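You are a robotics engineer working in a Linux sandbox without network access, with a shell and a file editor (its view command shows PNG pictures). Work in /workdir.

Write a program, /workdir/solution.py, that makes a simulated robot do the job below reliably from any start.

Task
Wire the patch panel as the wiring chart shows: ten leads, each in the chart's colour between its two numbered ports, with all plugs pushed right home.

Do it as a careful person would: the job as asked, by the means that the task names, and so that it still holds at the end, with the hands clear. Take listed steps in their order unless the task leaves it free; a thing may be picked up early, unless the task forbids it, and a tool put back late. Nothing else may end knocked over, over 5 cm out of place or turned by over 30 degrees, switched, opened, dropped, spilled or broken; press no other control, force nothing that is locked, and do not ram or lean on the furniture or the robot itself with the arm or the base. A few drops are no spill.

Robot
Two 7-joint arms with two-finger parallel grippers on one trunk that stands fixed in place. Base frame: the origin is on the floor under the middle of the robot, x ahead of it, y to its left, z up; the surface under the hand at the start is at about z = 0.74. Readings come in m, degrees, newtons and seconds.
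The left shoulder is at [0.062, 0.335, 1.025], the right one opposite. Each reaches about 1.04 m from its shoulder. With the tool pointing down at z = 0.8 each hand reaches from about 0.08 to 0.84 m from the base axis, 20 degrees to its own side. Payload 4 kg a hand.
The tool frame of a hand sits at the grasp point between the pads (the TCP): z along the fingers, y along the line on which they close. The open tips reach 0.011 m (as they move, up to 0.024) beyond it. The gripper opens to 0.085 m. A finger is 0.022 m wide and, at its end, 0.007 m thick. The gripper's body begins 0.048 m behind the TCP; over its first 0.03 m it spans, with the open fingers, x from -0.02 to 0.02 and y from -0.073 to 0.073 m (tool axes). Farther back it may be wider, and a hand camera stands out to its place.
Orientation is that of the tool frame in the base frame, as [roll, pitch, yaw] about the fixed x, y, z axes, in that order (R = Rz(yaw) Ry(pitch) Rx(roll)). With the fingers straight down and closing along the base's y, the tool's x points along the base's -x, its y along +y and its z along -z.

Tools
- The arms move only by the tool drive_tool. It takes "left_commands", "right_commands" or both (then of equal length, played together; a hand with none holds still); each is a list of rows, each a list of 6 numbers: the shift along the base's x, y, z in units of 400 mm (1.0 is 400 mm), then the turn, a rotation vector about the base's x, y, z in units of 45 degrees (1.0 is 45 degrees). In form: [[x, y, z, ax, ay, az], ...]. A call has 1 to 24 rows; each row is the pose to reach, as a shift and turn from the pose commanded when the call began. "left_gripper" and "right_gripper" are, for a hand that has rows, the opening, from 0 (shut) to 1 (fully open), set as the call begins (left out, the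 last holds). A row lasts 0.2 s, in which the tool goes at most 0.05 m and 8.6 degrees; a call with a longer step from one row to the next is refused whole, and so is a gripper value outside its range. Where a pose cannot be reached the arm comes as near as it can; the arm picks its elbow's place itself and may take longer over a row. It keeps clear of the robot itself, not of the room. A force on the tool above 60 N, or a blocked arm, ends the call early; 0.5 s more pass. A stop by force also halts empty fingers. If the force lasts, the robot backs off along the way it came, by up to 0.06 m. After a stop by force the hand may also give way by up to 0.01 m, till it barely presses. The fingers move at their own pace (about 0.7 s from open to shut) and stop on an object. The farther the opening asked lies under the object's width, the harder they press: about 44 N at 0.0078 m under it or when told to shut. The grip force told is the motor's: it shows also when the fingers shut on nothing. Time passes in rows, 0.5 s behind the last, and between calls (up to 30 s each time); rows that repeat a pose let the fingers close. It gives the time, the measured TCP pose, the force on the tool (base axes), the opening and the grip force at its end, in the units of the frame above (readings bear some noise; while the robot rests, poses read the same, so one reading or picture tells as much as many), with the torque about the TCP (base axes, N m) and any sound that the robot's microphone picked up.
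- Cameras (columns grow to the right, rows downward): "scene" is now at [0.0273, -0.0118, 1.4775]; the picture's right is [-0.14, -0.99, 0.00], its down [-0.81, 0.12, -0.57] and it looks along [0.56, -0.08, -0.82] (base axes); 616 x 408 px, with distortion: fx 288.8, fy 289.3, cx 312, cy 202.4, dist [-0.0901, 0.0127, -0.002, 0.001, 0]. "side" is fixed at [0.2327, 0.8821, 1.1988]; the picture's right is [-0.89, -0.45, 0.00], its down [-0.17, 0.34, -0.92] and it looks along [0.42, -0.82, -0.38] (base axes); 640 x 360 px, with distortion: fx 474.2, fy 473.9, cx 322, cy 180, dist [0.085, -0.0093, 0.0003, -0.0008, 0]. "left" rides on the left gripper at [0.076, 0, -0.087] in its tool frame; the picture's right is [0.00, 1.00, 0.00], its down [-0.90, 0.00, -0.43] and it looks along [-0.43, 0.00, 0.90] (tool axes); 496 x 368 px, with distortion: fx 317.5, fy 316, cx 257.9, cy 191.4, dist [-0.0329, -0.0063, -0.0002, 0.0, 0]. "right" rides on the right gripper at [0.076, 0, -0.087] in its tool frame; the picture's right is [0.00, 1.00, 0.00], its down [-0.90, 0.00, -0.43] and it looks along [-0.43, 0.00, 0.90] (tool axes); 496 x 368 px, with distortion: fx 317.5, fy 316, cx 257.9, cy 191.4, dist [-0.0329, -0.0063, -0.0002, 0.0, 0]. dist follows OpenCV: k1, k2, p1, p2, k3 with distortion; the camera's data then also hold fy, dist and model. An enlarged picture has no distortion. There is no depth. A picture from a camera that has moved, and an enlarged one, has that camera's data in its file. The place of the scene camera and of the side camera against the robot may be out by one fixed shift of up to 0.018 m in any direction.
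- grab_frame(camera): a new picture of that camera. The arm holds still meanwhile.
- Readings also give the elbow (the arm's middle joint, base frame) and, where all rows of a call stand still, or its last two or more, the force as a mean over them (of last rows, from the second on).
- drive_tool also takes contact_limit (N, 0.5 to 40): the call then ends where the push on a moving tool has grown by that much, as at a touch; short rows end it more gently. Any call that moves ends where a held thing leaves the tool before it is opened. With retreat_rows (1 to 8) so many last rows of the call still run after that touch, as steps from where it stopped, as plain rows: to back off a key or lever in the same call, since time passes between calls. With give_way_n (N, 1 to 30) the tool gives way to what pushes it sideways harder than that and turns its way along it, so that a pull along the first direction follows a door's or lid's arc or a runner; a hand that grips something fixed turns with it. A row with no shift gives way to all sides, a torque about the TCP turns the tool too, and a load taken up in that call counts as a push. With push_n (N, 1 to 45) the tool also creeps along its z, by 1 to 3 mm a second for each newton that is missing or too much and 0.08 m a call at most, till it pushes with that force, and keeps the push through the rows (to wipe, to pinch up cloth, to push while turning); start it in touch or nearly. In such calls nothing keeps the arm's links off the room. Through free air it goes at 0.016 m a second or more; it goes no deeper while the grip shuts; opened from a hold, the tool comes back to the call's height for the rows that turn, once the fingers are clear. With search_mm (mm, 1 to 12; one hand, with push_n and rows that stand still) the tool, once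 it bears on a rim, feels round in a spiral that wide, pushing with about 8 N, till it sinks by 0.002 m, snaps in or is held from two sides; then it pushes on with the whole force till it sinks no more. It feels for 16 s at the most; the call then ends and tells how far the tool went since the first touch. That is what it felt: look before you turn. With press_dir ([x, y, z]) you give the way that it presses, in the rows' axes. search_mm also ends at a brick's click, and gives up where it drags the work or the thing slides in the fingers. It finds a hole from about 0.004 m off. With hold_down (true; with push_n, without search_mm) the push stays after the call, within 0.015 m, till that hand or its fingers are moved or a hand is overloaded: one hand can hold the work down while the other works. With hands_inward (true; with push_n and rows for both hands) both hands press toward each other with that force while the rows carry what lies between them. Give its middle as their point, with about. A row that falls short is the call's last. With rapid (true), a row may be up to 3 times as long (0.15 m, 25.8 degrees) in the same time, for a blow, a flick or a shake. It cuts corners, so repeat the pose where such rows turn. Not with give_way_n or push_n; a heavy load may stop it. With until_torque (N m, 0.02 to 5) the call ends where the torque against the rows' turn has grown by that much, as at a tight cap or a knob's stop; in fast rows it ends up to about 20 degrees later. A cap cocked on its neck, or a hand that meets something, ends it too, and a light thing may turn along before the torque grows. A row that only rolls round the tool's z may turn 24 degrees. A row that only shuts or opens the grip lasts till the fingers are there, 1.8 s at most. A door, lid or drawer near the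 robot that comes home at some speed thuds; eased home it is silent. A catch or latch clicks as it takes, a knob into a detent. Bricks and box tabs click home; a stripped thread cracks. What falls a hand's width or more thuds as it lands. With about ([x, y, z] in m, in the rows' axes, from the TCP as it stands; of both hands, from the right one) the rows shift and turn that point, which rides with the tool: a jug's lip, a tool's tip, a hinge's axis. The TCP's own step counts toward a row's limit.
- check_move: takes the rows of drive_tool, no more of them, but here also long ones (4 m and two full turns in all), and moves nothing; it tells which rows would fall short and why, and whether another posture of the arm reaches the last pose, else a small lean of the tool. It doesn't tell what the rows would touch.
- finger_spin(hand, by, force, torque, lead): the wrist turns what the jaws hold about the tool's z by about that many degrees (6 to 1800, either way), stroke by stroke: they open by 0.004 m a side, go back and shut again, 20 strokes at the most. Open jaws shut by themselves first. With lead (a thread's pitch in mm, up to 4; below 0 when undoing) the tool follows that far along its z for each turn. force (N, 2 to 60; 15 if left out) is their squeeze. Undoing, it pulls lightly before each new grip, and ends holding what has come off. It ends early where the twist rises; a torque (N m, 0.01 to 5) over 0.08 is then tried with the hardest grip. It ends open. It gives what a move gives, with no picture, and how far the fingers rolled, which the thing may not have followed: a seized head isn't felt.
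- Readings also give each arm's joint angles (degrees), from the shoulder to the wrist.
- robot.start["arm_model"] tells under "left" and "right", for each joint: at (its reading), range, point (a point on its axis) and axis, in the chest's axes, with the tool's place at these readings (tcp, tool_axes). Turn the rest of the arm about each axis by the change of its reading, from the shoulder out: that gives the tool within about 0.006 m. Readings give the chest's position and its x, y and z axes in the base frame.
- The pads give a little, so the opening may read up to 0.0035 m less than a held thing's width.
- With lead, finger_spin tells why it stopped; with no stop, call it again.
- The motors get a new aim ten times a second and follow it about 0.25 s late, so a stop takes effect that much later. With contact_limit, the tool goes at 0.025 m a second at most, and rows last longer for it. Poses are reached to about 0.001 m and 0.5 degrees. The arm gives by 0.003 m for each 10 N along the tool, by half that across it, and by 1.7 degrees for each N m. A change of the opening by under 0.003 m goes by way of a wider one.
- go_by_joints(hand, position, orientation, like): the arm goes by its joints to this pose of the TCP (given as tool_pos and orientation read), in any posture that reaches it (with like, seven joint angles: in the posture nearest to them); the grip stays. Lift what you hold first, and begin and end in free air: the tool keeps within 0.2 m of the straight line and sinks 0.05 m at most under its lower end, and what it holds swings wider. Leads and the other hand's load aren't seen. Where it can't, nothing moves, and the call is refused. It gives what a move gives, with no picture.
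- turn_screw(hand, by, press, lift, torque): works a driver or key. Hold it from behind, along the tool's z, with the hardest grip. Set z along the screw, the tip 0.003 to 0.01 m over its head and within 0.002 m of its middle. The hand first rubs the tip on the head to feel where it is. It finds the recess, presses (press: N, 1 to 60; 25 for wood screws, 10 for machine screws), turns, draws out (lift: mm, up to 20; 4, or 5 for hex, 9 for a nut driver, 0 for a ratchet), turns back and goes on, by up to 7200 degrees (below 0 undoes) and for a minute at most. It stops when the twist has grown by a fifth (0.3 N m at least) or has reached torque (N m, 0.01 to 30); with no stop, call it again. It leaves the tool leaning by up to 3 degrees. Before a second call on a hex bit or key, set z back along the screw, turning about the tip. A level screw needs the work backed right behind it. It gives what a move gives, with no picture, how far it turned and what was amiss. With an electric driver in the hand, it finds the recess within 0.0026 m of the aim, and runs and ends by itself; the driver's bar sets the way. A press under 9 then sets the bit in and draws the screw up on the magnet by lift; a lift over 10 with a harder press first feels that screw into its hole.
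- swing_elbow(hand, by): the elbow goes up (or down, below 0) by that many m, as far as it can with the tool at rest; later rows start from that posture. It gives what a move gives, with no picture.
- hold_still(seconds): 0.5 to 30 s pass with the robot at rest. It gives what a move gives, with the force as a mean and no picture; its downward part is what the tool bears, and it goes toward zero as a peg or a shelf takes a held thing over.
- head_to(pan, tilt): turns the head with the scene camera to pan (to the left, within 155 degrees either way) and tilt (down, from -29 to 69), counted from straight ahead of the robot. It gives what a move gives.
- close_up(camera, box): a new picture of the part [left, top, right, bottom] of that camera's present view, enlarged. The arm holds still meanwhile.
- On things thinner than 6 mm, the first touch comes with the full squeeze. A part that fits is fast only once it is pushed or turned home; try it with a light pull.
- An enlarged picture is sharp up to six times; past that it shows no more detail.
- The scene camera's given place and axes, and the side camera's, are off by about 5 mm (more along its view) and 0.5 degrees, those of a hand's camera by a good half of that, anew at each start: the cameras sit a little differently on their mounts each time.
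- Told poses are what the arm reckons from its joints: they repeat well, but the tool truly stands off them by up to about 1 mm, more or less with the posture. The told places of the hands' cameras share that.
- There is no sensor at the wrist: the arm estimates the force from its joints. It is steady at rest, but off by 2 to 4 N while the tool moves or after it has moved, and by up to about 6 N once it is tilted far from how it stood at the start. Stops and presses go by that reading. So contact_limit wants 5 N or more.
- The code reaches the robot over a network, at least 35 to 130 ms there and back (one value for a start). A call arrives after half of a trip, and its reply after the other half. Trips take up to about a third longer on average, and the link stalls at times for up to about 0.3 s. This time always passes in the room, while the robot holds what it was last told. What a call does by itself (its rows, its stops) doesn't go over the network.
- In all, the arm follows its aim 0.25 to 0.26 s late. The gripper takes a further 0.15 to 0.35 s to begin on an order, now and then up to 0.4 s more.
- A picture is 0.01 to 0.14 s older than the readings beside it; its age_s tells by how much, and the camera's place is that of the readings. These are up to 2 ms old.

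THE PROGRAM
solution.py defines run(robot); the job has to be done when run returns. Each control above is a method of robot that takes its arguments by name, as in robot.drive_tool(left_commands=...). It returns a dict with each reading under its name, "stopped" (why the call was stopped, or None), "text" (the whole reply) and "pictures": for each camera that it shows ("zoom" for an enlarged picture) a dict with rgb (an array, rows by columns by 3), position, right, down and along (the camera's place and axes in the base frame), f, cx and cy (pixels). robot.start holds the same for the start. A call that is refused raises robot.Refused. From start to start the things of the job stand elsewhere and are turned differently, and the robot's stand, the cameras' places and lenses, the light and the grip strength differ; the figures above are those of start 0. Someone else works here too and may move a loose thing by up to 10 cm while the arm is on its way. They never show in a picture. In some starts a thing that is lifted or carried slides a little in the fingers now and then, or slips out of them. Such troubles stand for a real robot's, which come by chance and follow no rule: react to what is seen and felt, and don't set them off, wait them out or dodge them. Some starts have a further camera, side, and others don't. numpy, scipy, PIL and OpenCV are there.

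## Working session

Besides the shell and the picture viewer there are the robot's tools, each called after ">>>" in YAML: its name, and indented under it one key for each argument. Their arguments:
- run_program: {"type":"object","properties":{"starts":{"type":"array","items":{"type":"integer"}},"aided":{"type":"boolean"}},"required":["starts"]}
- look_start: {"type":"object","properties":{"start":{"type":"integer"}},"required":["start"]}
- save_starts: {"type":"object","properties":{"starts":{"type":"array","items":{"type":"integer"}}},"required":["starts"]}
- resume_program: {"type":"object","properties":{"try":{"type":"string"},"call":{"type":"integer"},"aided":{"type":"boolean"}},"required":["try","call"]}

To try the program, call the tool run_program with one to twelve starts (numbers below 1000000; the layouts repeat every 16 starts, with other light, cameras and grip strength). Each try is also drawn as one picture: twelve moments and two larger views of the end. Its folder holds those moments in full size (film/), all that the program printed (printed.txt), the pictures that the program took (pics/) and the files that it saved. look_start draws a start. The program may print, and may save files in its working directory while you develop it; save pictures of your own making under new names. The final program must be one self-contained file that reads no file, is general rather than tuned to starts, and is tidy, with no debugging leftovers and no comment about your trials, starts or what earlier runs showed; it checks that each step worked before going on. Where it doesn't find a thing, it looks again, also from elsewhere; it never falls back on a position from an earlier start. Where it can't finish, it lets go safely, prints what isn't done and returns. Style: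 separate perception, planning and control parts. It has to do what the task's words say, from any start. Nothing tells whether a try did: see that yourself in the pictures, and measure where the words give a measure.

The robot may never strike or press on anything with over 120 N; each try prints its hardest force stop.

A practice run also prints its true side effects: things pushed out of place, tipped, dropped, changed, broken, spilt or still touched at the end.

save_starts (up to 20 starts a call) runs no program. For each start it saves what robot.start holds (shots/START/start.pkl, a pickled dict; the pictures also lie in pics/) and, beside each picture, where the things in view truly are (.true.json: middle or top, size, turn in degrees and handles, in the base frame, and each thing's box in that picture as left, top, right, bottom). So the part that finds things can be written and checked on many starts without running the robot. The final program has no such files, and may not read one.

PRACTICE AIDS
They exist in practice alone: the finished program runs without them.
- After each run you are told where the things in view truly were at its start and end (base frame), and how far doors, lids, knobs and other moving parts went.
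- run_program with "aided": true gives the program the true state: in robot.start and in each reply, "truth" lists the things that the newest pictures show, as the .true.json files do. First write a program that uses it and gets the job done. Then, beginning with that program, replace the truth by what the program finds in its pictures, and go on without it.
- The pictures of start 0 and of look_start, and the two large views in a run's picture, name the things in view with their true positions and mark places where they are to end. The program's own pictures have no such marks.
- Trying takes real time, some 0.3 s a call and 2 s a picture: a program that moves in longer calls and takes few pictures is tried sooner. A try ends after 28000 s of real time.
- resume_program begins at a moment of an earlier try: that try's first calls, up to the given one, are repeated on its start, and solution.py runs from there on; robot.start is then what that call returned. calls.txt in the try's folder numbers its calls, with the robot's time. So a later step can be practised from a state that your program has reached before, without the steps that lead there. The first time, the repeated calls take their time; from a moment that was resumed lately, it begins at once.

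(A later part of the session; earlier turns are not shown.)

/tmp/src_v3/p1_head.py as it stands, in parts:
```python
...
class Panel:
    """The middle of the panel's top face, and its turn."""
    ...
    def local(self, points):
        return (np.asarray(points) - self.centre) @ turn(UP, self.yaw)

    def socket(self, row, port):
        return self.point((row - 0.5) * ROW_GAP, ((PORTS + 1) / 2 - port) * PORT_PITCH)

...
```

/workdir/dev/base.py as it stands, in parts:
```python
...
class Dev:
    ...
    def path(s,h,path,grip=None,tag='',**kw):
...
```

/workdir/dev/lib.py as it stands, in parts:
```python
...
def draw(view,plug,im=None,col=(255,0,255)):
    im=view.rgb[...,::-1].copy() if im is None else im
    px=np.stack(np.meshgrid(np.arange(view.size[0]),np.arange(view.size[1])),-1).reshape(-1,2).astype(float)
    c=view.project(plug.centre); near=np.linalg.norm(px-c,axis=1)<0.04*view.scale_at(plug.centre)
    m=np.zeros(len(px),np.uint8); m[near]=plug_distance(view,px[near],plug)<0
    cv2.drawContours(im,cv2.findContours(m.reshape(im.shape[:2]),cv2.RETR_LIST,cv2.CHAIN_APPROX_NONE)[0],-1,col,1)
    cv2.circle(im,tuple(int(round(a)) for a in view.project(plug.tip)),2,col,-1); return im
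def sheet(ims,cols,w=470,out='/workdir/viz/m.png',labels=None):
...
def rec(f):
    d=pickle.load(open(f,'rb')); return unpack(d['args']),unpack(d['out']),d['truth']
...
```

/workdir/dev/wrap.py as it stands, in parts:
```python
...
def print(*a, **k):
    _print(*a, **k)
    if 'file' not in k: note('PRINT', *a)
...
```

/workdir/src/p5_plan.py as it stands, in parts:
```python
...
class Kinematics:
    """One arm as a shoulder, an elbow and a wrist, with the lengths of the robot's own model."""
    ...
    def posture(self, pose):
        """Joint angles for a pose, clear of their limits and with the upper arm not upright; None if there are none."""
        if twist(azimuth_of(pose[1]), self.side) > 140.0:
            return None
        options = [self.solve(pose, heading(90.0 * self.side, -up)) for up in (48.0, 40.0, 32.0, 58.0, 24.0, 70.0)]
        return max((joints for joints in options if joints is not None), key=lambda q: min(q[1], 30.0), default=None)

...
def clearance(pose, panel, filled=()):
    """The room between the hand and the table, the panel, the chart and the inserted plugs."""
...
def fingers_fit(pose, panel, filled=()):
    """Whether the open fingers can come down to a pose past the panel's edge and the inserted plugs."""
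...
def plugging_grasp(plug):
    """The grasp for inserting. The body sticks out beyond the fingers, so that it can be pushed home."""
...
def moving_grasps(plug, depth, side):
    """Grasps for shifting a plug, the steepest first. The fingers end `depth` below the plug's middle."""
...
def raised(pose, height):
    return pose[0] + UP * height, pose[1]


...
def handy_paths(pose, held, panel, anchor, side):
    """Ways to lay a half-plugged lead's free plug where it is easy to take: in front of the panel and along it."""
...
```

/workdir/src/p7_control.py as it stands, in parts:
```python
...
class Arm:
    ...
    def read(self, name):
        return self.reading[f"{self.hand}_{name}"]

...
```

```bash
cd /workdir; sed -n '735,812p' runs/020_start139/log.txt | cut -c1-200; ls runs/020_start139/pics | awk -F_ '$1>=700 && $1<=745'
```

```text
[678 1160s]   . drive l [0.4675, 0.2717, 0.9099] F [-1.3, 2.0, -1.8] w 0.028 q [-68, 103, -110, 111, 57, 65, 41]  
[679 1168s]   . go_by l [0.3086, 0.0897, 0.9805] F [-0.4, 0.8, -1.1] w 0.028 q [-12, 31, -90, 113, 44, 71, -94]  
[680 1169s]   . drive l [0.3086, 0.0897, 0.9804] F [-0.6, 0.6, -1.3] w 0.028 q [-12, 31, -90, 113, 44, 71, -94] {'left_gripper': 0.32941176470588235} 
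[681 1169s] plugs yellow [([0.336, 0.157], 100, 1.23)]
[682 1175s]   . go_by l [0.3016, 0.1823, 0.9101] F [-0.1, -0.2, -0.9] w 0.028 q [-29, 32, -84, 125, 39, 58, 2]  
[683 1176s]   . drive l [0.3009, 0.182, 0.8436] F [-0.3, 0.8, -1.1] w 0.028 q [-18, 37, -69, 131, 50, 47, -7]  
[684 1176s] plugs yellow [([0.336, 0.158], 110, 1.25)]
[685 1178s]   . drive l [0.3605, 0.1932, 0.8433] F [-0.5, -0.6, -0.4] w 0.028 q [-21, 42, -68, 123, 52, 52, 1]  
[686 1178s] plugs yellow [([0.335, 0.158], 100, 1.24)]
[686 1178s] measure_lying_plug yellow [0.3364 0.1547 0.75  ] az 104 pitch 20 low -0.7 score 0.88  cpu 1.0
[686 1178s] obstructed False
[687 1181s]   . drive l [0.3366, 0.1517, 0.8236] F [-0.9, 1.0, -1.3] w 0.028 q [-1, 44, -59, 118, 50, 59, -12] {'left_gripper': 0.32941176470588235} 
[688 1182s]   . drive l [0.3366, 0.1515, 0.7866] F [-0.5, 1.5, -1.3] w 0.028 q [2, 49, -55, 119, 55, 55, -16]  
[689 1183s]   . drive l [0.3369, 0.1514, 0.7742] F [-0.5, 0.9, -0.5] w 0.028 q [2, 50, -54, 120, 57, 54, -18] {'contact_limit': 9.0} 
[690 1185s]   . drive l [0.3369, 0.1515, 0.7742] F [-0.4, 1.1, -0.4] w 0.012 q [2, 50, -54, 120, 57, 54, -18] {'left_gripper': 0.0} 
[691 1188s]   . drive l [0.3233, 0.1258, 1.0663] F [0.4, 1.2, -0.6] w 0.012 q [-18, 25, -84, 94, 26, 88, 7]  
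[692 1189s]   . go_by l [0.3266, 0.1168, 1.0654] F [-1.3, 1.5, -1.1] w 0.012 q [-15, 30, -87, 93, 30, 91, -4]  
[693 1193s]   . drive l [0.315, 0.2602, 1.0077] F [-2.6, 1.9, -0.8] w 0.012 q [-74, 96, -133, 129, 47, 72, 41]  
[694 1196s]   . drive l [0.435, 0.2425, 0.8782] F [-1.9, 2.4, -1.2] w 0.012 q [-68, 109, -108, 118, 63, 65, 50]  
[695 1197s]   . drive l [0.4736, 0.2372, 0.8456] F [-2.4, -0.1, 0.0] w 0.012 q [-66, 110, -103, 113, 67, 61, 41]  
[696 1197s] measure_held_plug yellow score 3.02 dtip ax 0.2 n -1.1 y 1.3 rot -0.4  cpu 0.1
[697 1200s]   . drive l [0.5197, 0.1615, 0.8309] F [-1.5, 0.6, -1.1] w 0.012 q [-54, 107, -98, 109, 71, 50, 37]  
[698 1201s]   . drive l [0.5195, 0.1621, 0.819] F [-4.3, 1.7, 3.2] w 0.012 q [-55, 108, -97, 109, 71, 50, 38] {'contact_limit': 9.0} 
[698 1201s] entered 1 3 [-0.7  0.2 -5.2]
[699 1203s]   . drive l [0.5194, 0.1622, 0.8096] F [-7.5, 4.4, 20.3] w 0.012 q [-56, 110, -96, 108, 72, 49, 41] {'push_n': 26.0} {'heard': 'snap'}
[700 1204s]   . drive l [0.5194, 0.1623, 0.8096] F [-2.0, 1.3, -0.8] w 0.0204 q [-56, 110, -96, 108, 71, 49, 41] {'left_gripper': 0.24705882352941178} 
[701 1206s]   . drive l [0.5123, 0.2053, 0.8378] F [-1.8, 1.6, -1.7] w 0.0204 q [-60, 106, -99, 109, 67, 54, 42] {'left_gripper': 0.24705882352941178} 
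[702 1207s]   . drive l [0.5125, 0.2052, 0.8481] F [-1.4, 1.1, -2.3] w 0.0204 q [-60, 107, -100, 108, 64, 55, 44]  
[703 1207s] seating_gap yellow 0.3  cpu 0.1
[704 1208s]   . drive l [0.5062, 0.2402, 0.9128] F [-1.7, 2.7, -0.6] w 0.0204 q [-62, 101, -107, 106, 57, 61, 43]  
[705 1213s]   . go_by l [0.3175, 0.1857, 0.9104] F [1.0, 1.1, -1.1] w 0.0204 q [-29, 35, -84, 123, 41, 60, -41]  
[706 1214s]   . drive l [0.3167, 0.1855, 0.8666] F [-1.1, -0.5, -0.1] w 0.0276 q [-23, 37, -75, 127, 47, 52, -47] {'left_gripper': 0.32941176470588235} 
[707 1214s] plugs yellow [([0.378, 0.224], 70, 1.07)]
[708 1216s]   . drive l [0.3168, 0.1856, 0.9099] F [-0.6, 0.6, -1.8] w 0.0276 q [-29, 34, -83, 123, 41, 59, -41]  
[709 1222s]   . go_by l [0.3607, 0.2635, 0.9099] F [0.1, 0.8, -2.0] w 0.0276 q [-44, 36, -83, 121, 42, 61, 50]  
[710 1223s]   . drive l [0.3602, 0.2631, 0.8441] F [-0.5, 0.0, -0.9] w 0.0276 q [-36, 41, -71, 127, 52, 51, 41]  
[711 1223s] plugs yellow [([0.378, 0.221], 90, 1.09)]
[712 1225s]   . drive l [0.4174, 0.2426, 0.8436] F [-1.5, 1.7, -1.1] w 0.0276 q [-30, 45, -67, 116, 52, 56, 45]  
[713 1225s] plugs yellow [([0.376, 0.222], 70, 1.12)]
[713 1225s] measure_lying_plug yellow [0.3775 0.2192 0.7552] az 76 pitch 33 low -1.0 score 0.86  cpu 0.9
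[713 1225s] obstructed False
[713 1225s] PRINT yellow lead, TESTER 3 to FIXTURE 4: the free plug cannot be taken where it lies, so the lead is laid anew
[714 1227s]   . drive l [0.4166, 0.2425, 0.9104] F [-0.6, 1.6, -1.9] w 0.0276 q [-35, 40, -75, 112, 43, 64, 51]  
[715 1232s]   . go_by l [0.512, 0.2062, 0.9104] F [-1.7, 1.4, -0.7] w 0.0276 q [-53, 57, -53, 108, -31, 39, 121]  
[716 1233s]   . drive l [0.5123, 0.2056, 0.8483] F [-1.1, 1.5, -0.3] w 0.0204 q [-51, 66, -51, 109, -29, 34, 125] {'left_gripper': 0.24705882352941178} 
[717 1233s] seating_gap yellow 0.2  cpu 0.0
[718 1235s]   . drive l [0.5196, 0.1617, 0.8106] F [-1.4, 1.6, -1.8] w 0.0204 q [-46, 72, -52, 109, -29, 25, 127]  
[719 1237s]   . drive l [0.5195, 0.1619, 0.8107] F [-1.3, 1.5, -1.5] w 0.012 q [-46, 72, -52, 109, -29, 25, 127] {'left_gripper': 0.0} 
[720 1238s]   . drive l [0.5192, 0.1618, 0.8306] F [-1.9, 1.2, -2.9] w 0.012 q [-46, 69, -52, 109, -32, 27, 127]  {'heard': 'pop'}
[721 1241s]   . drive l [0.4742, 0.2368, 0.8465] F [-0.4, 1.9, -1.0] w 0.012 q [-58, 65, -50, 113, -27, 35, 128]  
[722 1247s]   . drive l [0.3283, 0.3156, 1.0649] F [-1.2, -0.5, -0.2] w 0.012 q [-139, 3, -145, 106, 7, 79, 63]  
[723 1248s]   . drive l [0.3281, 0.3154, 1.0647] F [-1.1, 0.1, -0.4] w 0.012 q [-139, 4, -145, 106, 7, 79, 63]  
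[724 1252s]   . drive l [0.3152, 0.2585, 1.0092] F [-0.8, 2.8, -0.5] w 0.012 q [-95, 41, -81, 129, -21, 52, 134]  
[725 1255s]   . drive l [0.4353, 0.2398, 0.8791] F [-3.0, 1.0, 0.4] w 0.012 q [-64, 62, -57, 118, -18, 36, 130]  
[726 1256s]   . drive l [0.4742, 0.2371, 0.8464] F [-2.0, 2.1, 0.1] w 0.012 q [-59, 66, -53, 113, -22, 34, 123]  
[727 1256s] measure_held_plug yellow score 3.01 dtip ax 0.2 n -0.4 y 0.2 rot 0.5  cpu 0.1
[728 1258s]   . drive l [0.5197, 0.1607, 0.8307] F [-0.7, 2.3, -1.3] w 0.012 q [-47, 70, -54, 110, -25, 25, 121]  
[729 1260s]   . drive l [0.5195, 0.1613, 0.8187] F [-1.5, 1.9, 3.0] w 0.012 q [-47, 72, -54, 109, -25, 24, 122] {'contact_limit': 9.0} 
[729 1260s] entered 1 3 [-0.5  0.3 -6.2]
[730 1261s]   . drive l [0.5194, 0.1616, 0.8105] F [-3.1, 6.4, 20.6] w 0.012 q [-47, 74, -54, 109, -24, 24, 122] {'push_n': 26.0} {'heard': 'snap'}
[731 1263s]   . drive l [0.5194, 0.1617, 0.8105] F [-1.5, 2.0, 0.9] w 0.0204 q [-48, 74, -54, 109, -24, 24, 122] {'left_gripper': 0.24705882352941178} 
[732 1264s]   . drive l [0.5124, 0.2048, 0.8399] F [-1.8, 2.6, -0.9] w 0.0204 q [-53, 68, -54, 109, -22, 32, 120] {'left_gripper': 0.24705882352941178} 
[733 1265s]   . drive l [0.5116, 0.2047, 0.8492] F [-1.6, 2.5, -1.5] w 0.0204 q [-53, 67, -54, 109, -23, 32, 120]  
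[734 1265s] seating_gap yellow 0.0  cpu 0.1
[735 1267s]   . drive l [0.5057, 0.2391, 0.9134] F [-1.8, 0.7, -1.9] w 0.0204 q [-58, 59, -56, 107, -23, 42, 115]  
[736 1276s]   . go_by l [0.3172, 0.1859, 0.9104] F [-1.4, 1.1, 0.8] w 0.0204 q [-29, 33, -82, 123, 39, 58, -39]  
[737 1277s]   . drive l [0.3163, 0.186, 0.8663] F [0.0, 1.6, -0.5] w 0.0276 q [-22, 36, -73, 128, 46, 51, -46] {'left_gripper': 0.32941176470588235} 
[738 1277s] plugs yellow [([0.373, 0.208], 70, 1.21)]
[739 1278s]   . drive l [0.3171, 0.1854, 0.9101] F [-1.3, 0.2, -2.4] w 0.0276 q [-29, 33, -82, 123, 39, 58, -40]  
[740 1284s]   . go_by l [0.356, 0.2469, 0.9102] F [-0.8, 0.6, -0.6] w 0.0276 q [-41, 36, -82, 121, 41, 60, 47]  
[741 1285s]   . drive l [0.3555, 0.2476, 0.8437] F [0.3, 0.1, 1.3] w 0.0276 q [-32, 40, -70, 127, 52, 50, 39]  
[742 1285s] plugs yellow [([0.373, 0.207], 80, 1.23)]
[743 1287s]   . drive l [0.4124, 0.2268, 0.8434] F [-1.3, -0.4, -1.3] w 0.0276 q [-27, 44, -66, 117, 51, 55, 43]  
[744 1287s] plugs yellow [([0.372, 0.208], 70, 1.23)]
[744 1287s] measure_lying_plug yellow [0.3721 0.2042 0.7504] az 74 pitch 21 low -0.5 score 0.87  cpu 0.9
[744 1287s] obstructed True
[744 1287s] PRINT yellow lead, TESTER 3 to FIXTURE 4: the free plug cannot be taken where it lies, so the lead is laid anew
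[745 1289s]   . drive l [0.4119, 0.2267, 0.9104] F [-0.5, 0.2, 0.0] w 0.0276 q [-32, 39, -75, 112, 43, 64, 49]  
709_left.json
709_left.png
712_zoom.json
712_zoom.png
714_zoom.json
714_zoom.png
726_scene.json
726_scene.png
732_left.json
732_left.png
735_zoom.json
735_zoom.png
737_zoom.json
737_zoom.png
```

```bash
cd /workdir; cat > /tmp/t.py <<'E'
exec(open('/workdir/dev/lib.py').read())
R='runs/020_start139'
st=pickle.load(open(R+'/ck_0625.pkl','rb'))
d=st['arms']['left']; k=Kinematics.__new__(Kinematics); k.__dict__.update(d['k']); panel=Panel(*d['panel'])
print(panel)
seats=list(st['seats'])+[(1,3)]
anchor=panel.socket(1,3)
for f in sorted(glob.glob(R+'/0[7-9]*_measure_lying_plug.pkl')):
    a,plug,_=rec(f); print(f[-28:],panel.local(plug.centre),round(plug.azimuth),round(plug.pitch))
    for g in [plugging_grasp(plug)]+list(moving_grasps(plug,0.0045,1))[:10]:
        hp=[ (all(k.posture(p) is not None for p in path), round(clearance(path[-1],panel,seats),3)) for path in handy_paths(g.pose,g.held,panel,anchor,1)]
        print('   ',g.inserts,k.posture(g.pose) is not None,k.posture(raised(g.pose,0.05)) is not None,round(clearance(g.pose,panel,seats),3),fingers_fit(g.pose,panel,seats),hp)
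    if f.endswith('0744_measure_lying_plug.pkl'): break
E
python3 /tmp/t.py
```

```text
Panel(centre=array([0.4772, 0.0295, 0.785 ]), yaw=np.float64(-0.006455931071574178))
/0713_measure_lying_plug.pkl [-0.0997  0.1897 -0.0298] 76 33
    True True True 0.005 False [(True, np.float64(0.022)), (True, np.float64(0.028)), (True, np.float64(0.023)), (True, np.float64(0.026)), (True, np.float64(0.024)), (True, np.float64(0.026)), (True, np.float64(0.026)), (True, np.float64(0.026))]
    False True True 0.0 False [(True, np.float64(0.02)), (True, np.float64(0.025)), (True, np.float64(0.02)), (True, np.float64(0.024)), (True, np.float64(0.022)), (True, np.float64(0.024)), (True, np.float64(0.024)), (True, np.float64(0.024))]
    False True True 0.001 False [(True, np.float64(0.019)), (True, np.float64(0.025)), (True, np.float64(0.02)), (True, np.float64(0.024)), (True, np.float64(0.022)), (True, np.float64(0.024)), (True, np.float64(0.025)), (True, np.float64(0.026))]
    False True True 0.001 False [(True, np.float64(0.021)), (True, np.float64(0.027)), (True, np.float64(0.021)), (True, np.float64(0.025)), (True, np.float64(0.022)), (True, np.float64(0.024)), (True, np.float64(0.024)), (True, np.float64(0.024))]
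    False True True 0.001 False [(True, np.float64(-0.004)), (True, np.float64(0.021)), (True, np.float64(0.016)), (True, np.float64(0.023)), (True, np.float64(0.019)), (True, np.float64(0.025)), (True, np.float64(0.024)), (True, np.float64(0.028))]
    False True True 0.001 False [(True, np.float64(0.025)), (False, np.float64(0.029)), (True, np.float64(0.023)), (False, np.float64(0.025)), (True, np.float64(0.022)), (True, np.float64(0.023)), (True, np.float64(0.022)), (True, np.float64(0.021))]
    False False False 0.0 False [(False, np.float64(0.02)), (False, np.float64(0.025)), (False, np.float64(0.02)), (False, np.float64(0.024)), (False, np.float64(0.022)), (False, np.float64(0.024)), (False, np.float64(0.024)), (False, np.float64(0.024))]
    False False False 0.001 False [(False, np.float64(0.021)), (False, np.float64(0.027)), (False, np.float64(0.021)), (False, np.float64(0.025)), (False, np.float64(0.022)), (False, np.float64(0.024)), (False, np.float64(0.024)), (False, np.float64(0.024))]
    False False False 0.001 False [(False, np.float64(0.019)), (False, np.float64(0.025)), (False, np.float64(0.02)), (False, np.float64(0.024)), (False, np.float64(0.022)), (False, np.float64(0.024)), (False, np.float64(0.025)), (False, np.float64(0.026))]
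    False False False 0.001 False [(False, np.float64(0.025)), (False, np.float64(0.029)), (False, np.float64(0.023)), (False, np.float64(0.025)), (False, np.float64(0.022)), (False, np.float64(0.023)), (False, np.float64(0.022)), (False, np.float64(0.021))]
    False False False 0.001 False [(False, np.float64(0.014)), (False, np.float64(0.021)), (False, np.float64(0.016)), (False, np.float64(0.023)), (False, np.float64(0.019)), (False, np.float64(0.025)), (False, np.float64(0.024)), (False, np.float64(0.028))]
/0744_measure_lying_plug.pkl [-0.1051  0.1747 -0.0346] 74 21
    True True True 0.0 False [(True, np.float64(0.022)), (True, np.float64(0.023)), (True, np.float64(0.023)), (True, np.float64(0.023)), (True, np.float64(0.024)), (True, np.float64(0.024)), (True, np.float64(0.026)), (True, np.float64(0.026))]
    False True True -0.005 False [(True, np.float64(0.023)), (True, np.float64(0.023)), (True, np.float64(0.022)), (True, np.float64(0.022)), (True, np.float64(0.022)), (True, np.float64(0.022)), (True, np.float64(0.023)), (True, np.float64(0.023))]
    False True True -0.003 False [(True, np.float64(0.022)), (True, np.float64(0.023)), (True, np.float64(0.022)), (True, np.float64(0.022)), (True, np.float64(0.022)), (True, np.float64(0.022)), (True, np.float64(0.024)), (True, np.float64(0.024))]
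    False True True -0.003 False [(True, np.float64(0.024)), (True, np.float64(0.025)), (True, np.float64(0.022)), (True, np.float64(0.023)), (True, np.float64(0.022)), (True, np.float64(0.022)), (True, np.float64(0.022)), (True, np.float64(0.022))]
    False True True -0.004 False [(True, np.float64(0.018)), (True, np.float64(0.019)), (True, np.float64(0.02)), (True, np.float64(0.021)), (True, np.float64(0.023)), (True, np.float64(0.023)), (True, np.float64(0.026)), (True, np.float64(0.026))]
    False True True -0.004 False [(False, np.float64(0.028)), (False, np.float64(0.028)), (True, np.float64(0.023)), (True, np.float64(0.023)), (True, np.float64(0.021)), (True, np.float64(0.021)), (True, np.float64(0.019)), (True, np.float64(0.019))]
    False True True -0.005 False [(False, np.float64(0.023)), (False, np.float64(0.023)), (False, np.float64(0.022)), (False, np.float64(0.022)), (False, np.float64(0.022)), (False, np.float64(0.022)), (True, np.float64(0.023)), (True, np.float64(0.023))]
    False True True -0.003 False [(False, np.float64(0.024)), (False, np.float64(0.025)), (False, np.float64(0.022)), (False, np.float64(0.023)), (False, np.float64(0.022)), (False, np.float64(0.022)), (True, np.float64(0.022)), (True, np.float64(0.022))]
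    False True True -0.003 False [(False, np.float64(0.022)), (False, np.float64(0.023)), (False, np.float64(0.022)), (False, np.float64(0.022)), (False, np.float64(0.022)), (False, np.float64(0.022)), (True, np.float64(0.024)), (True, np.float64(0.024))]
    False True True -0.004 False [(False, np.float64(0.028)), (False, np.float64(0.028)), (False, np.float64(0.023)), (False, np.float64(0.023)), (False, np.float64(0.021)), (False, np.float64(0.021)), (True, np.float64(0.019)), (True, np.float64(0.019))]
    False True True -0.004 False [(False, np.float64(0.018)), (False, np.float64(0.019)), (False, np.float64(0.02)), (False, np.float64(0.021)), (False, np.float64(0.023)), (False, np.float64(0.023)), (True, np.float64(0.026)), (True, np.float64(0.026))]
```

```bash
cd /workdir; grep -n "measure_lying_plug yellow" runs/020_start139/log.txt | cut -c1-150; sed -n '1115,1245p' runs/020_start139/log.txt | grep -v ' \. ' | cut -c1-200; cat dev/land.py
```

```text
525:[485 840s] measure_lying_plug yellow [ 0.3659 -0.4665  0.7459] az -169 pitch -0 low -0.2 score 0.88 truth-est [0.0743 0.922  0.0633] cpu 0.8
553:[510 882s] measure_lying_plug yellow [ 0.3341 -0.18    0.7541] az -155 pitch 29 low -0.7 score 0.87 truth-est [ 0.4678  0.7315 -0.162 ] cpu 1.1
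693:[640 1084s] measure_lying_plug yellow [ 0.3132 -0.3353  0.746 ] az 140 pitch 1 low -0.4 score 0.88  cpu 0.8
718:[663 1133s] measure_lying_plug yellow [0.3392 0.1486 0.7461] az 99 pitch 0 low 0.0 score 0.88  cpu 0.8
744:[686 1178s] measure_lying_plug yellow [0.3364 0.1547 0.75  ] az 104 pitch 20 low -0.7 score 0.88  cpu 1.0
774:[713 1225s] measure_lying_plug yellow [0.3775 0.2192 0.7552] az 76 pitch 33 low -1.0 score 0.86  cpu 0.9
809:[744 1287s] measure_lying_plug yellow [0.3721 0.2042 0.7504] az 74 pitch 21 low -0.5 score 0.87  cpu 0.9
844:[775 1349s] measure_lying_plug yellow [0.369  0.2031 0.7501] az 77 pitch 20 low -0.6 score 0.87  cpu 0.8
879:[806 1412s] measure_lying_plug yellow [0.369  0.2064 0.7501] az 78 pitch 21 low -0.7 score 0.87  cpu 1.0
914:[837 1474s] measure_lying_plug yellow [0.3676 0.2043 0.7496] az 79 pitch 20 low -0.9 score 0.88  cpu 1.0
949:[868 1537s] measure_lying_plug yellow [0.3703 0.2067 0.7505] az 76 pitch 21 low -0.5 score 0.87  cpu 0.7
984:[899 1599s] measure_lying_plug yellow [0.368  0.2049 0.7504] az 78 pitch 21 low -0.5 score 0.87  cpu 0.7
1019:[930 1662s] measure_lying_plug yellow [0.3693 0.2065 0.7492] az 77 pitch 19 low -1.1 score 0.87  cpu 0.9
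1054:[961 1724s] measure_lying_plug yellow [0.3666 0.2057 0.7497] az 80 pitch 20 low -0.9 score 0.87  cpu 0.9
1089:[992 1788s] measure_lying_plug yellow [0.37   0.2049 0.7495] az 76 pitch 20 low -0.9 score 0.87  cpu 0.8
[1016 1831s] === WIRE left blue lead, TESTER 2 to FIXTURE 3 checkpoint 1016
[1019 1842s] plugs blue [([0.348, 0.373], -180, 1.24)]
[1021 1844s] plugs blue [([0.349, 0.373], -180, 1.25)]
[1023 1846s] plugs blue [([0.349, 0.373], -180, 1.25)]
[1023 1846s] measure_lying_plug blue [0.3494 0.3723 0.7456] az 179 pitch -0 low -0.4 score 0.87 truth-est [0.5597 0.6688 0.4242] cpu 0.9
[1023 1846s] obstructed False
[1033 1867s] measure_held_plug blue score 1.86 dtip ax 0.6 n -0.7 y 1.3 rot 1.3 truth-est [0.546  0.2647 2.0599] cpu 0.1
[1035 1872s] entered 1 2 [-0.2 -0.5 -5.5]
[1040 1877s] seating_gap blue 0.3 truth-est [0.777  0.5138 0.0442] cpu 0.0
[1044 1885s] plugs blue [([0.333, 0.209], 160, 1.21)]
[1046 1887s] plugs blue [([0.332, 0.21], 160, 1.24)]
[1048 1888s] plugs blue [([0.332, 0.207], 150, 1.24)]
[1048 1888s] measure_lying_plug blue [0.3346 0.2074 0.7534] az 154 pitch 30 low -1.5 score 0.87 truth-est [0.9406 0.8632 0.5672] cpu 1.0
[1048 1888s] obstructed False
[1055 1900s] measure_held_plug blue score 2.37 dtip ax 0.1 n 0.5 y 1.0 rot 2.0 truth-est [ 1.3244 -0.3661  1.7753] cpu 0.1
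[1057 1903s] entered 0 3 [-0.3 -0.8 -5.1]
[1062 1909s] seating_gap blue 2.7 truth-est [0.7806 0.5037 3.0442] cpu 0.0
[1064 1910s] seating_gap blue 2.9 truth-est [0.7806 0.5037 3.0442] cpu 0.0
[1071 1920s] seating_gap blue None truth-est [ 0.7806 -0.4963  3.0442] cpu 0.0
[1073 1921s] seating_gap blue 2.4 truth-est [ 0.7806 -0.4963  3.0442] cpu 0.0
[1075 1922s] seating_gap blue 2.6 truth-est [ 0.7806 -0.4963  3.0442] cpu 0.0
[1082 1932s] seating_gap blue 2.7 truth-est [ 0.7806 -0.4963  3.0442] cpu 0.0
[1084 1933s] seating_gap blue 2.8 truth-est [ 0.7806 -0.4963  3.0442] cpu 0.0
[1088 1941s] PRINT blue lead, TESTER 2 to FIXTURE 3: the plug would not go home in FIXTURE 3
[1097 1953s] plugs blue [([0.337, 0.225], 110, 1.23)]
[1099 1955s] plugs blue [([0.338, 0.226], 120, 1.25)]
[1101 1957s] plugs blue [([0.336, 0.225], 110, 1.25)]
[1101 1957s] measure_lying_plug blue [0.3381 0.2227 0.7516] az 114 pitch 25 low -1.4 score 0.85 truth-est [0.647  0.6193 0.2191] cpu 0.9
[1101 1957s] obstructed False
[1108 1968s] measure_held_plug blue score 2.55 dtip ax 0.1 n -1.9 y 1.4 rot -1.6 truth-est [ 1.0348 -0.217   0.6405] cpu 0.1
[1111 1984s] entered 0 3 [  0.2  -2.2 -12.3]
[1116 1990s] seating_gap blue None truth-est [0.7806 0.5037 3.0442] cpu 0.0
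[1118 1991s] seating_gap blue 2.6 truth-est [0.7806 0.5037 3.0442] cpu 0.0
[1120 1992s] seating_gap blue 2.8 truth-est [0.7806 0.5037 3.0442] cpu 0.0
[1127 2002s] seating_gap blue None truth-est [0.7806 0.5037 3.0442] cpu 0.0
[1129 2003s] seating_gap blue 0.6 truth-est [0.7806 0.5037 3.0442] cpu 0.0
[1133 2010s] seating_gap blue 0.1 truth-est [0.777  0.5138 0.0442] cpu 0.0
[1136 2012s] === WIRE left red lead, TESTER 1 to FIXTURE 2 checkpoint 1136
exec(open('/workdir/dev/lib.py').read())
import re
rows=[]
for R in sys.argv[1:]:
    txt=open(R+'/log.txt').read().split('\n')
    link=None; entered=False
    for l in txt:
        m=re.search(r'=== WIRE (\w+) (\w+) lead, TESTER (\d+)',l)
        if m: link=m.groups(); entered=False
        if 'entered 1' in l: entered=True
        m=re.match(r'\[(\d+) .*measure_lying_plug',l)
        if m and entered:
            a,o,_=rec(f'{R}/{int(m.group(1)):04d}_measure_lying_plug.pkl'); P=a[2]; side=SIDES[link[0]]
            s=P.local(P.socket(TESTER,int(link[2]))); c=P.local(o.centre); t=P.local(o.tip)
            rows.append((int(link[2]),R[-2:],c[0],(c[1]-s[1])*side,c[2]+0.045,wrapped(o.azimuth-P.yaw)*side,o.pitch,o.score,t[0])); entered=False
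for r in sorted(rows): print('T%-2d %s ahead %.3f out %.3f h %.3f az %4.0f pitch %3.0f sc %.2f tip %.3f'%r)
```

```bash
cd /workdir; cat > /tmp/t.py <<'E'
exec(open('/workdir/dev/lib.py').read())
R='runs/020_start139'
ims=[];lab=[]
for f in sorted(glob.glob(R+'/0[7-9]*_measure_lying_plug.pkl'))[:6]:
    a,plug,_=rec(f); ims.append(draw(a[0][0],plug)); lab.append(f[-27:-23])
for f in sorted(glob.glob(R+'/1[01]*_seating_gap.pkl')):
    a,g,_=rec(f)
    if a[1]=='blue': ims.append(a[0].rgb[...,::-1]); lab.append(f[-20:-16]+f' {g}')
sheet(ims,4,470,labels=lab)
E
python3 /tmp/t.py
```

```text
(no output)
```

View /workdir/viz/m.png

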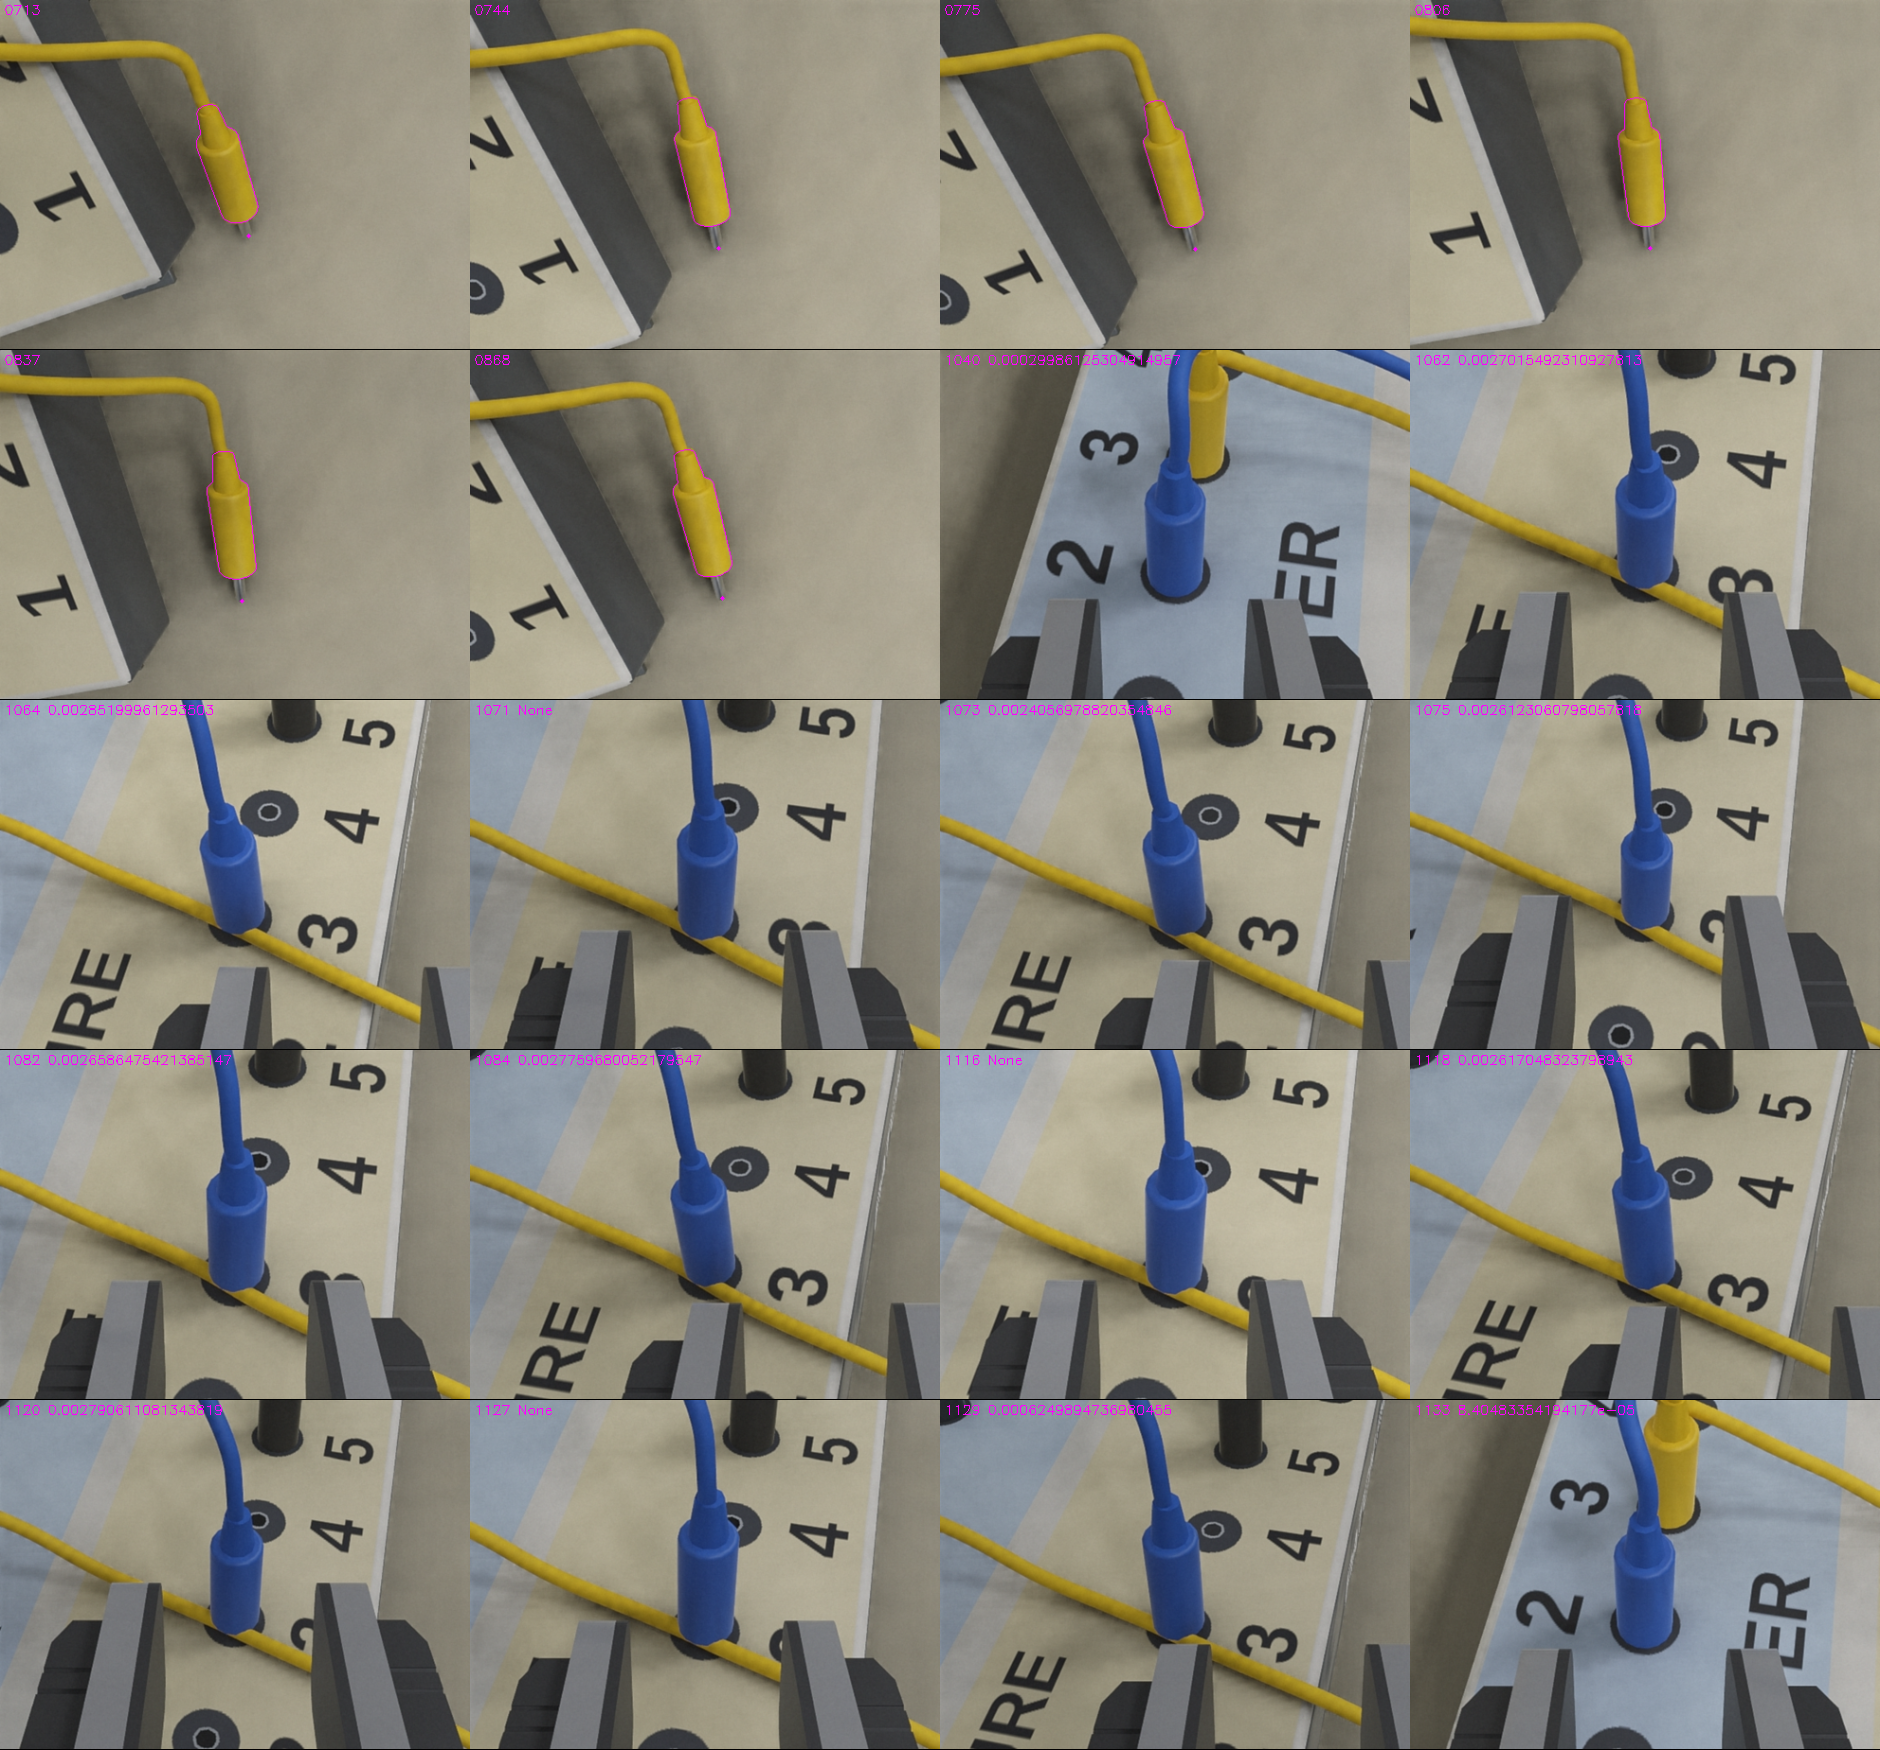

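```bash
cd /workdir; python3 dev/land.py runs/019_* runs/020_* 2>&1 | awk '{print}' > /tmp/land.txt; sort -k4,4nr /tmp/land.txt | head -30; python3 - <<'E'
import numpy as np,collections
d=collections.defaultdict(list)
for l in open('/tmp/land.txt'):
    w=l.split(); d[w[0]].append([float(w[i]) for i in (3,5,7,9,11)])
for k,v in d.items():
    v=np.array(v); v[:,3]%=360; print(k,len(v),'ahead',np.percentile(v[:,0],[0,10,50,90,100]).round(3),'out',np.percentile(v[:,1],[0,50,100]).round(3),'az',np.percentile(v[:,3],[0,10,50,90,100]).round(),'pitch',np.percentile(v[:,4],[0,50,100]).round())
E
```

```text
T12 26 ahead -0.059 out 0.069 h 0.006 az   28 pitch  -0 sc 0.88 tip -0.034
T12 26 ahead -0.068 out 0.079 h 0.006 az   56 pitch  -0 sc 0.87 tip -0.053
T12 26 ahead -0.088 out 0.065 h 0.006 az  -76 pitch   1 sc 0.83 tip -0.081
T3  26 ahead -0.100 out 0.057 h 0.010 az -116 pitch  18 sc 0.85 tip -0.112
T3  26 ahead -0.100 out 0.060 h 0.010 az -116 pitch  18 sc 0.87 tip -0.112
T3  39 ahead -0.100 out 0.078 h 0.015 az   76 pitch  33 sc 0.86 tip -0.094
T3  26 ahead -0.101 out 0.057 h 0.010 az -117 pitch  18 sc 0.87 tip -0.113
T3  26 ahead -0.101 out 0.057 h 0.010 az -118 pitch  18 sc 0.87 tip -0.113
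T3  26 ahead -0.101 out 0.057 h 0.010 az -118 pitch  18 sc 0.87 tip -0.114
T3  26 ahead -0.101 out 0.057 h 0.011 az -117 pitch  18 sc 0.85 tip -0.113
T3  26 ahead -0.101 out 0.057 h 0.011 az -117 pitch  18 sc 0.86 tip -0.113
T3  26 ahead -0.101 out 0.058 h 0.010 az -117 pitch  18 sc 0.87 tip -0.113
T3  26 ahead -0.101 out 0.058 h 0.010 az -118 pitch  18 sc 0.87 tip -0.114
T3  26 ahead -0.101 out 0.059 h 0.010 az -117 pitch  18 sc 0.86 tip -0.113
T3  26 ahead -0.102 out 0.057 h 0.009 az -119 pitch  17 sc 0.88 tip -0.115
T3  39 ahead -0.105 out 0.063 h 0.010 az   74 pitch  21 sc 0.87 tip -0.098
T3  39 ahead -0.107 out 0.063 h 0.010 az   76 pitch  20 sc 0.87 tip -0.101
T3  39 ahead -0.107 out 0.065 h 0.011 az   76 pitch  21 sc 0.87 tip -0.101
T3  39 ahead -0.108 out 0.062 h 0.010 az   77 pitch  20 sc 0.87 tip -0.102
T3  39 ahead -0.108 out 0.065 h 0.009 az   77 pitch  19 sc 0.87 tip -0.102
T3  39 ahead -0.108 out 0.065 h 0.010 az   78 pitch  21 sc 0.87 tip -0.103
T3  39 ahead -0.109 out 0.063 h 0.010 az   78 pitch  21 sc 0.87 tip -0.104
T3  39 ahead -0.110 out 0.063 h 0.010 az   79 pitch  20 sc 0.88 tip -0.105
T3  39 ahead -0.111 out 0.064 h 0.010 az   80 pitch  20 sc 0.87 tip -0.106
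T5  36 ahead -0.120 out 0.014 h 0.010 az   90 pitch  20 sc 0.67 tip -0.120
T12 33 ahead -0.122 out 0.027 h 0.010 az -122 pitch  18 sc 0.88 tip -0.136
T7  28 ahead -0.124 out -0.000 h 0.015 az   94 pitch  29 sc 0.86 tip -0.126
T1  18 ahead -0.125 out 0.057 h 0.011 az  109 pitch  21 sc 0.88 tip -0.133
T11 39 ahead -0.126 out 0.030 h 0.011 az -129 pitch  22 sc 0.87 tip -0.143
T12 26 ahead -0.126 out 0.024 h 0.006 az   54 pitch  -0 sc 0.87 tip -0.110
T1 19 ahead [-0.153 -0.149 -0.145 -0.13  -0.125] out [0.006 0.033 0.057] az [ 91. 135. 157. 161. 234.] pitch [21. 28. 33.]
T2 19 ahead [-0.154 -0.152 -0.141 -0.138 -0.132] out [0.021 0.034 0.056] az [125. 147. 153. 156. 222.] pitch [20. 31. 32.]
T3 39 ahead [-0.157 -0.134 -0.11  -0.101 -0.1  ] out [0.015 0.057 0.078] az [ 74.  77. 150. 243. 244.] pitch [17. 21. 46.]
T5 21 ahead [-0.152 -0.148 -0.141 -0.138 -0.12 ] out [0.014 0.033 0.036] az [ 90. 150. 152. 159. 229.] pitch [20. 31. 37.]
T7 20 ahead [-0.149 -0.146 -0.142 -0.14  -0.124] out [0.    0.033 0.047] az [ 94. 153. 156. 157. 224.] pitch [21. 30. 32.]
T8 21 ahead [-0.165 -0.158 -0.152 -0.14  -0.133] out [0.021 0.045 0.094] az [ 78. 155. 173. 179. 245.] pitch [18. 21. 31.]
T9 26 ahead [-0.161 -0.156 -0.142 -0.138 -0.137] out [0.022 0.034 0.044] az [143. 152. 155. 162. 225.] pitch [21. 30. 35.]
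T10 20 ahead [-0.157 -0.139 -0.133 -0.131 -0.128] out [0.02  0.03  0.048] az [108. 122. 140. 157. 168.] pitch [20. 45. 46.]
T11 21 ahead [-0.155 -0.146 -0.141 -0.138 -0.126] out [0.03  0.034 0.04 ] az [145. 154. 155. 157. 231.] pitch [16. 30. 32.]
T12 26 ahead [-0.176 -0.157 -0.14  -0.105 -0.059] out [0.024 0.033 0.166] az [ 28. 104. 154. 210. 284.] pitch [-1. 28. 30.]
```

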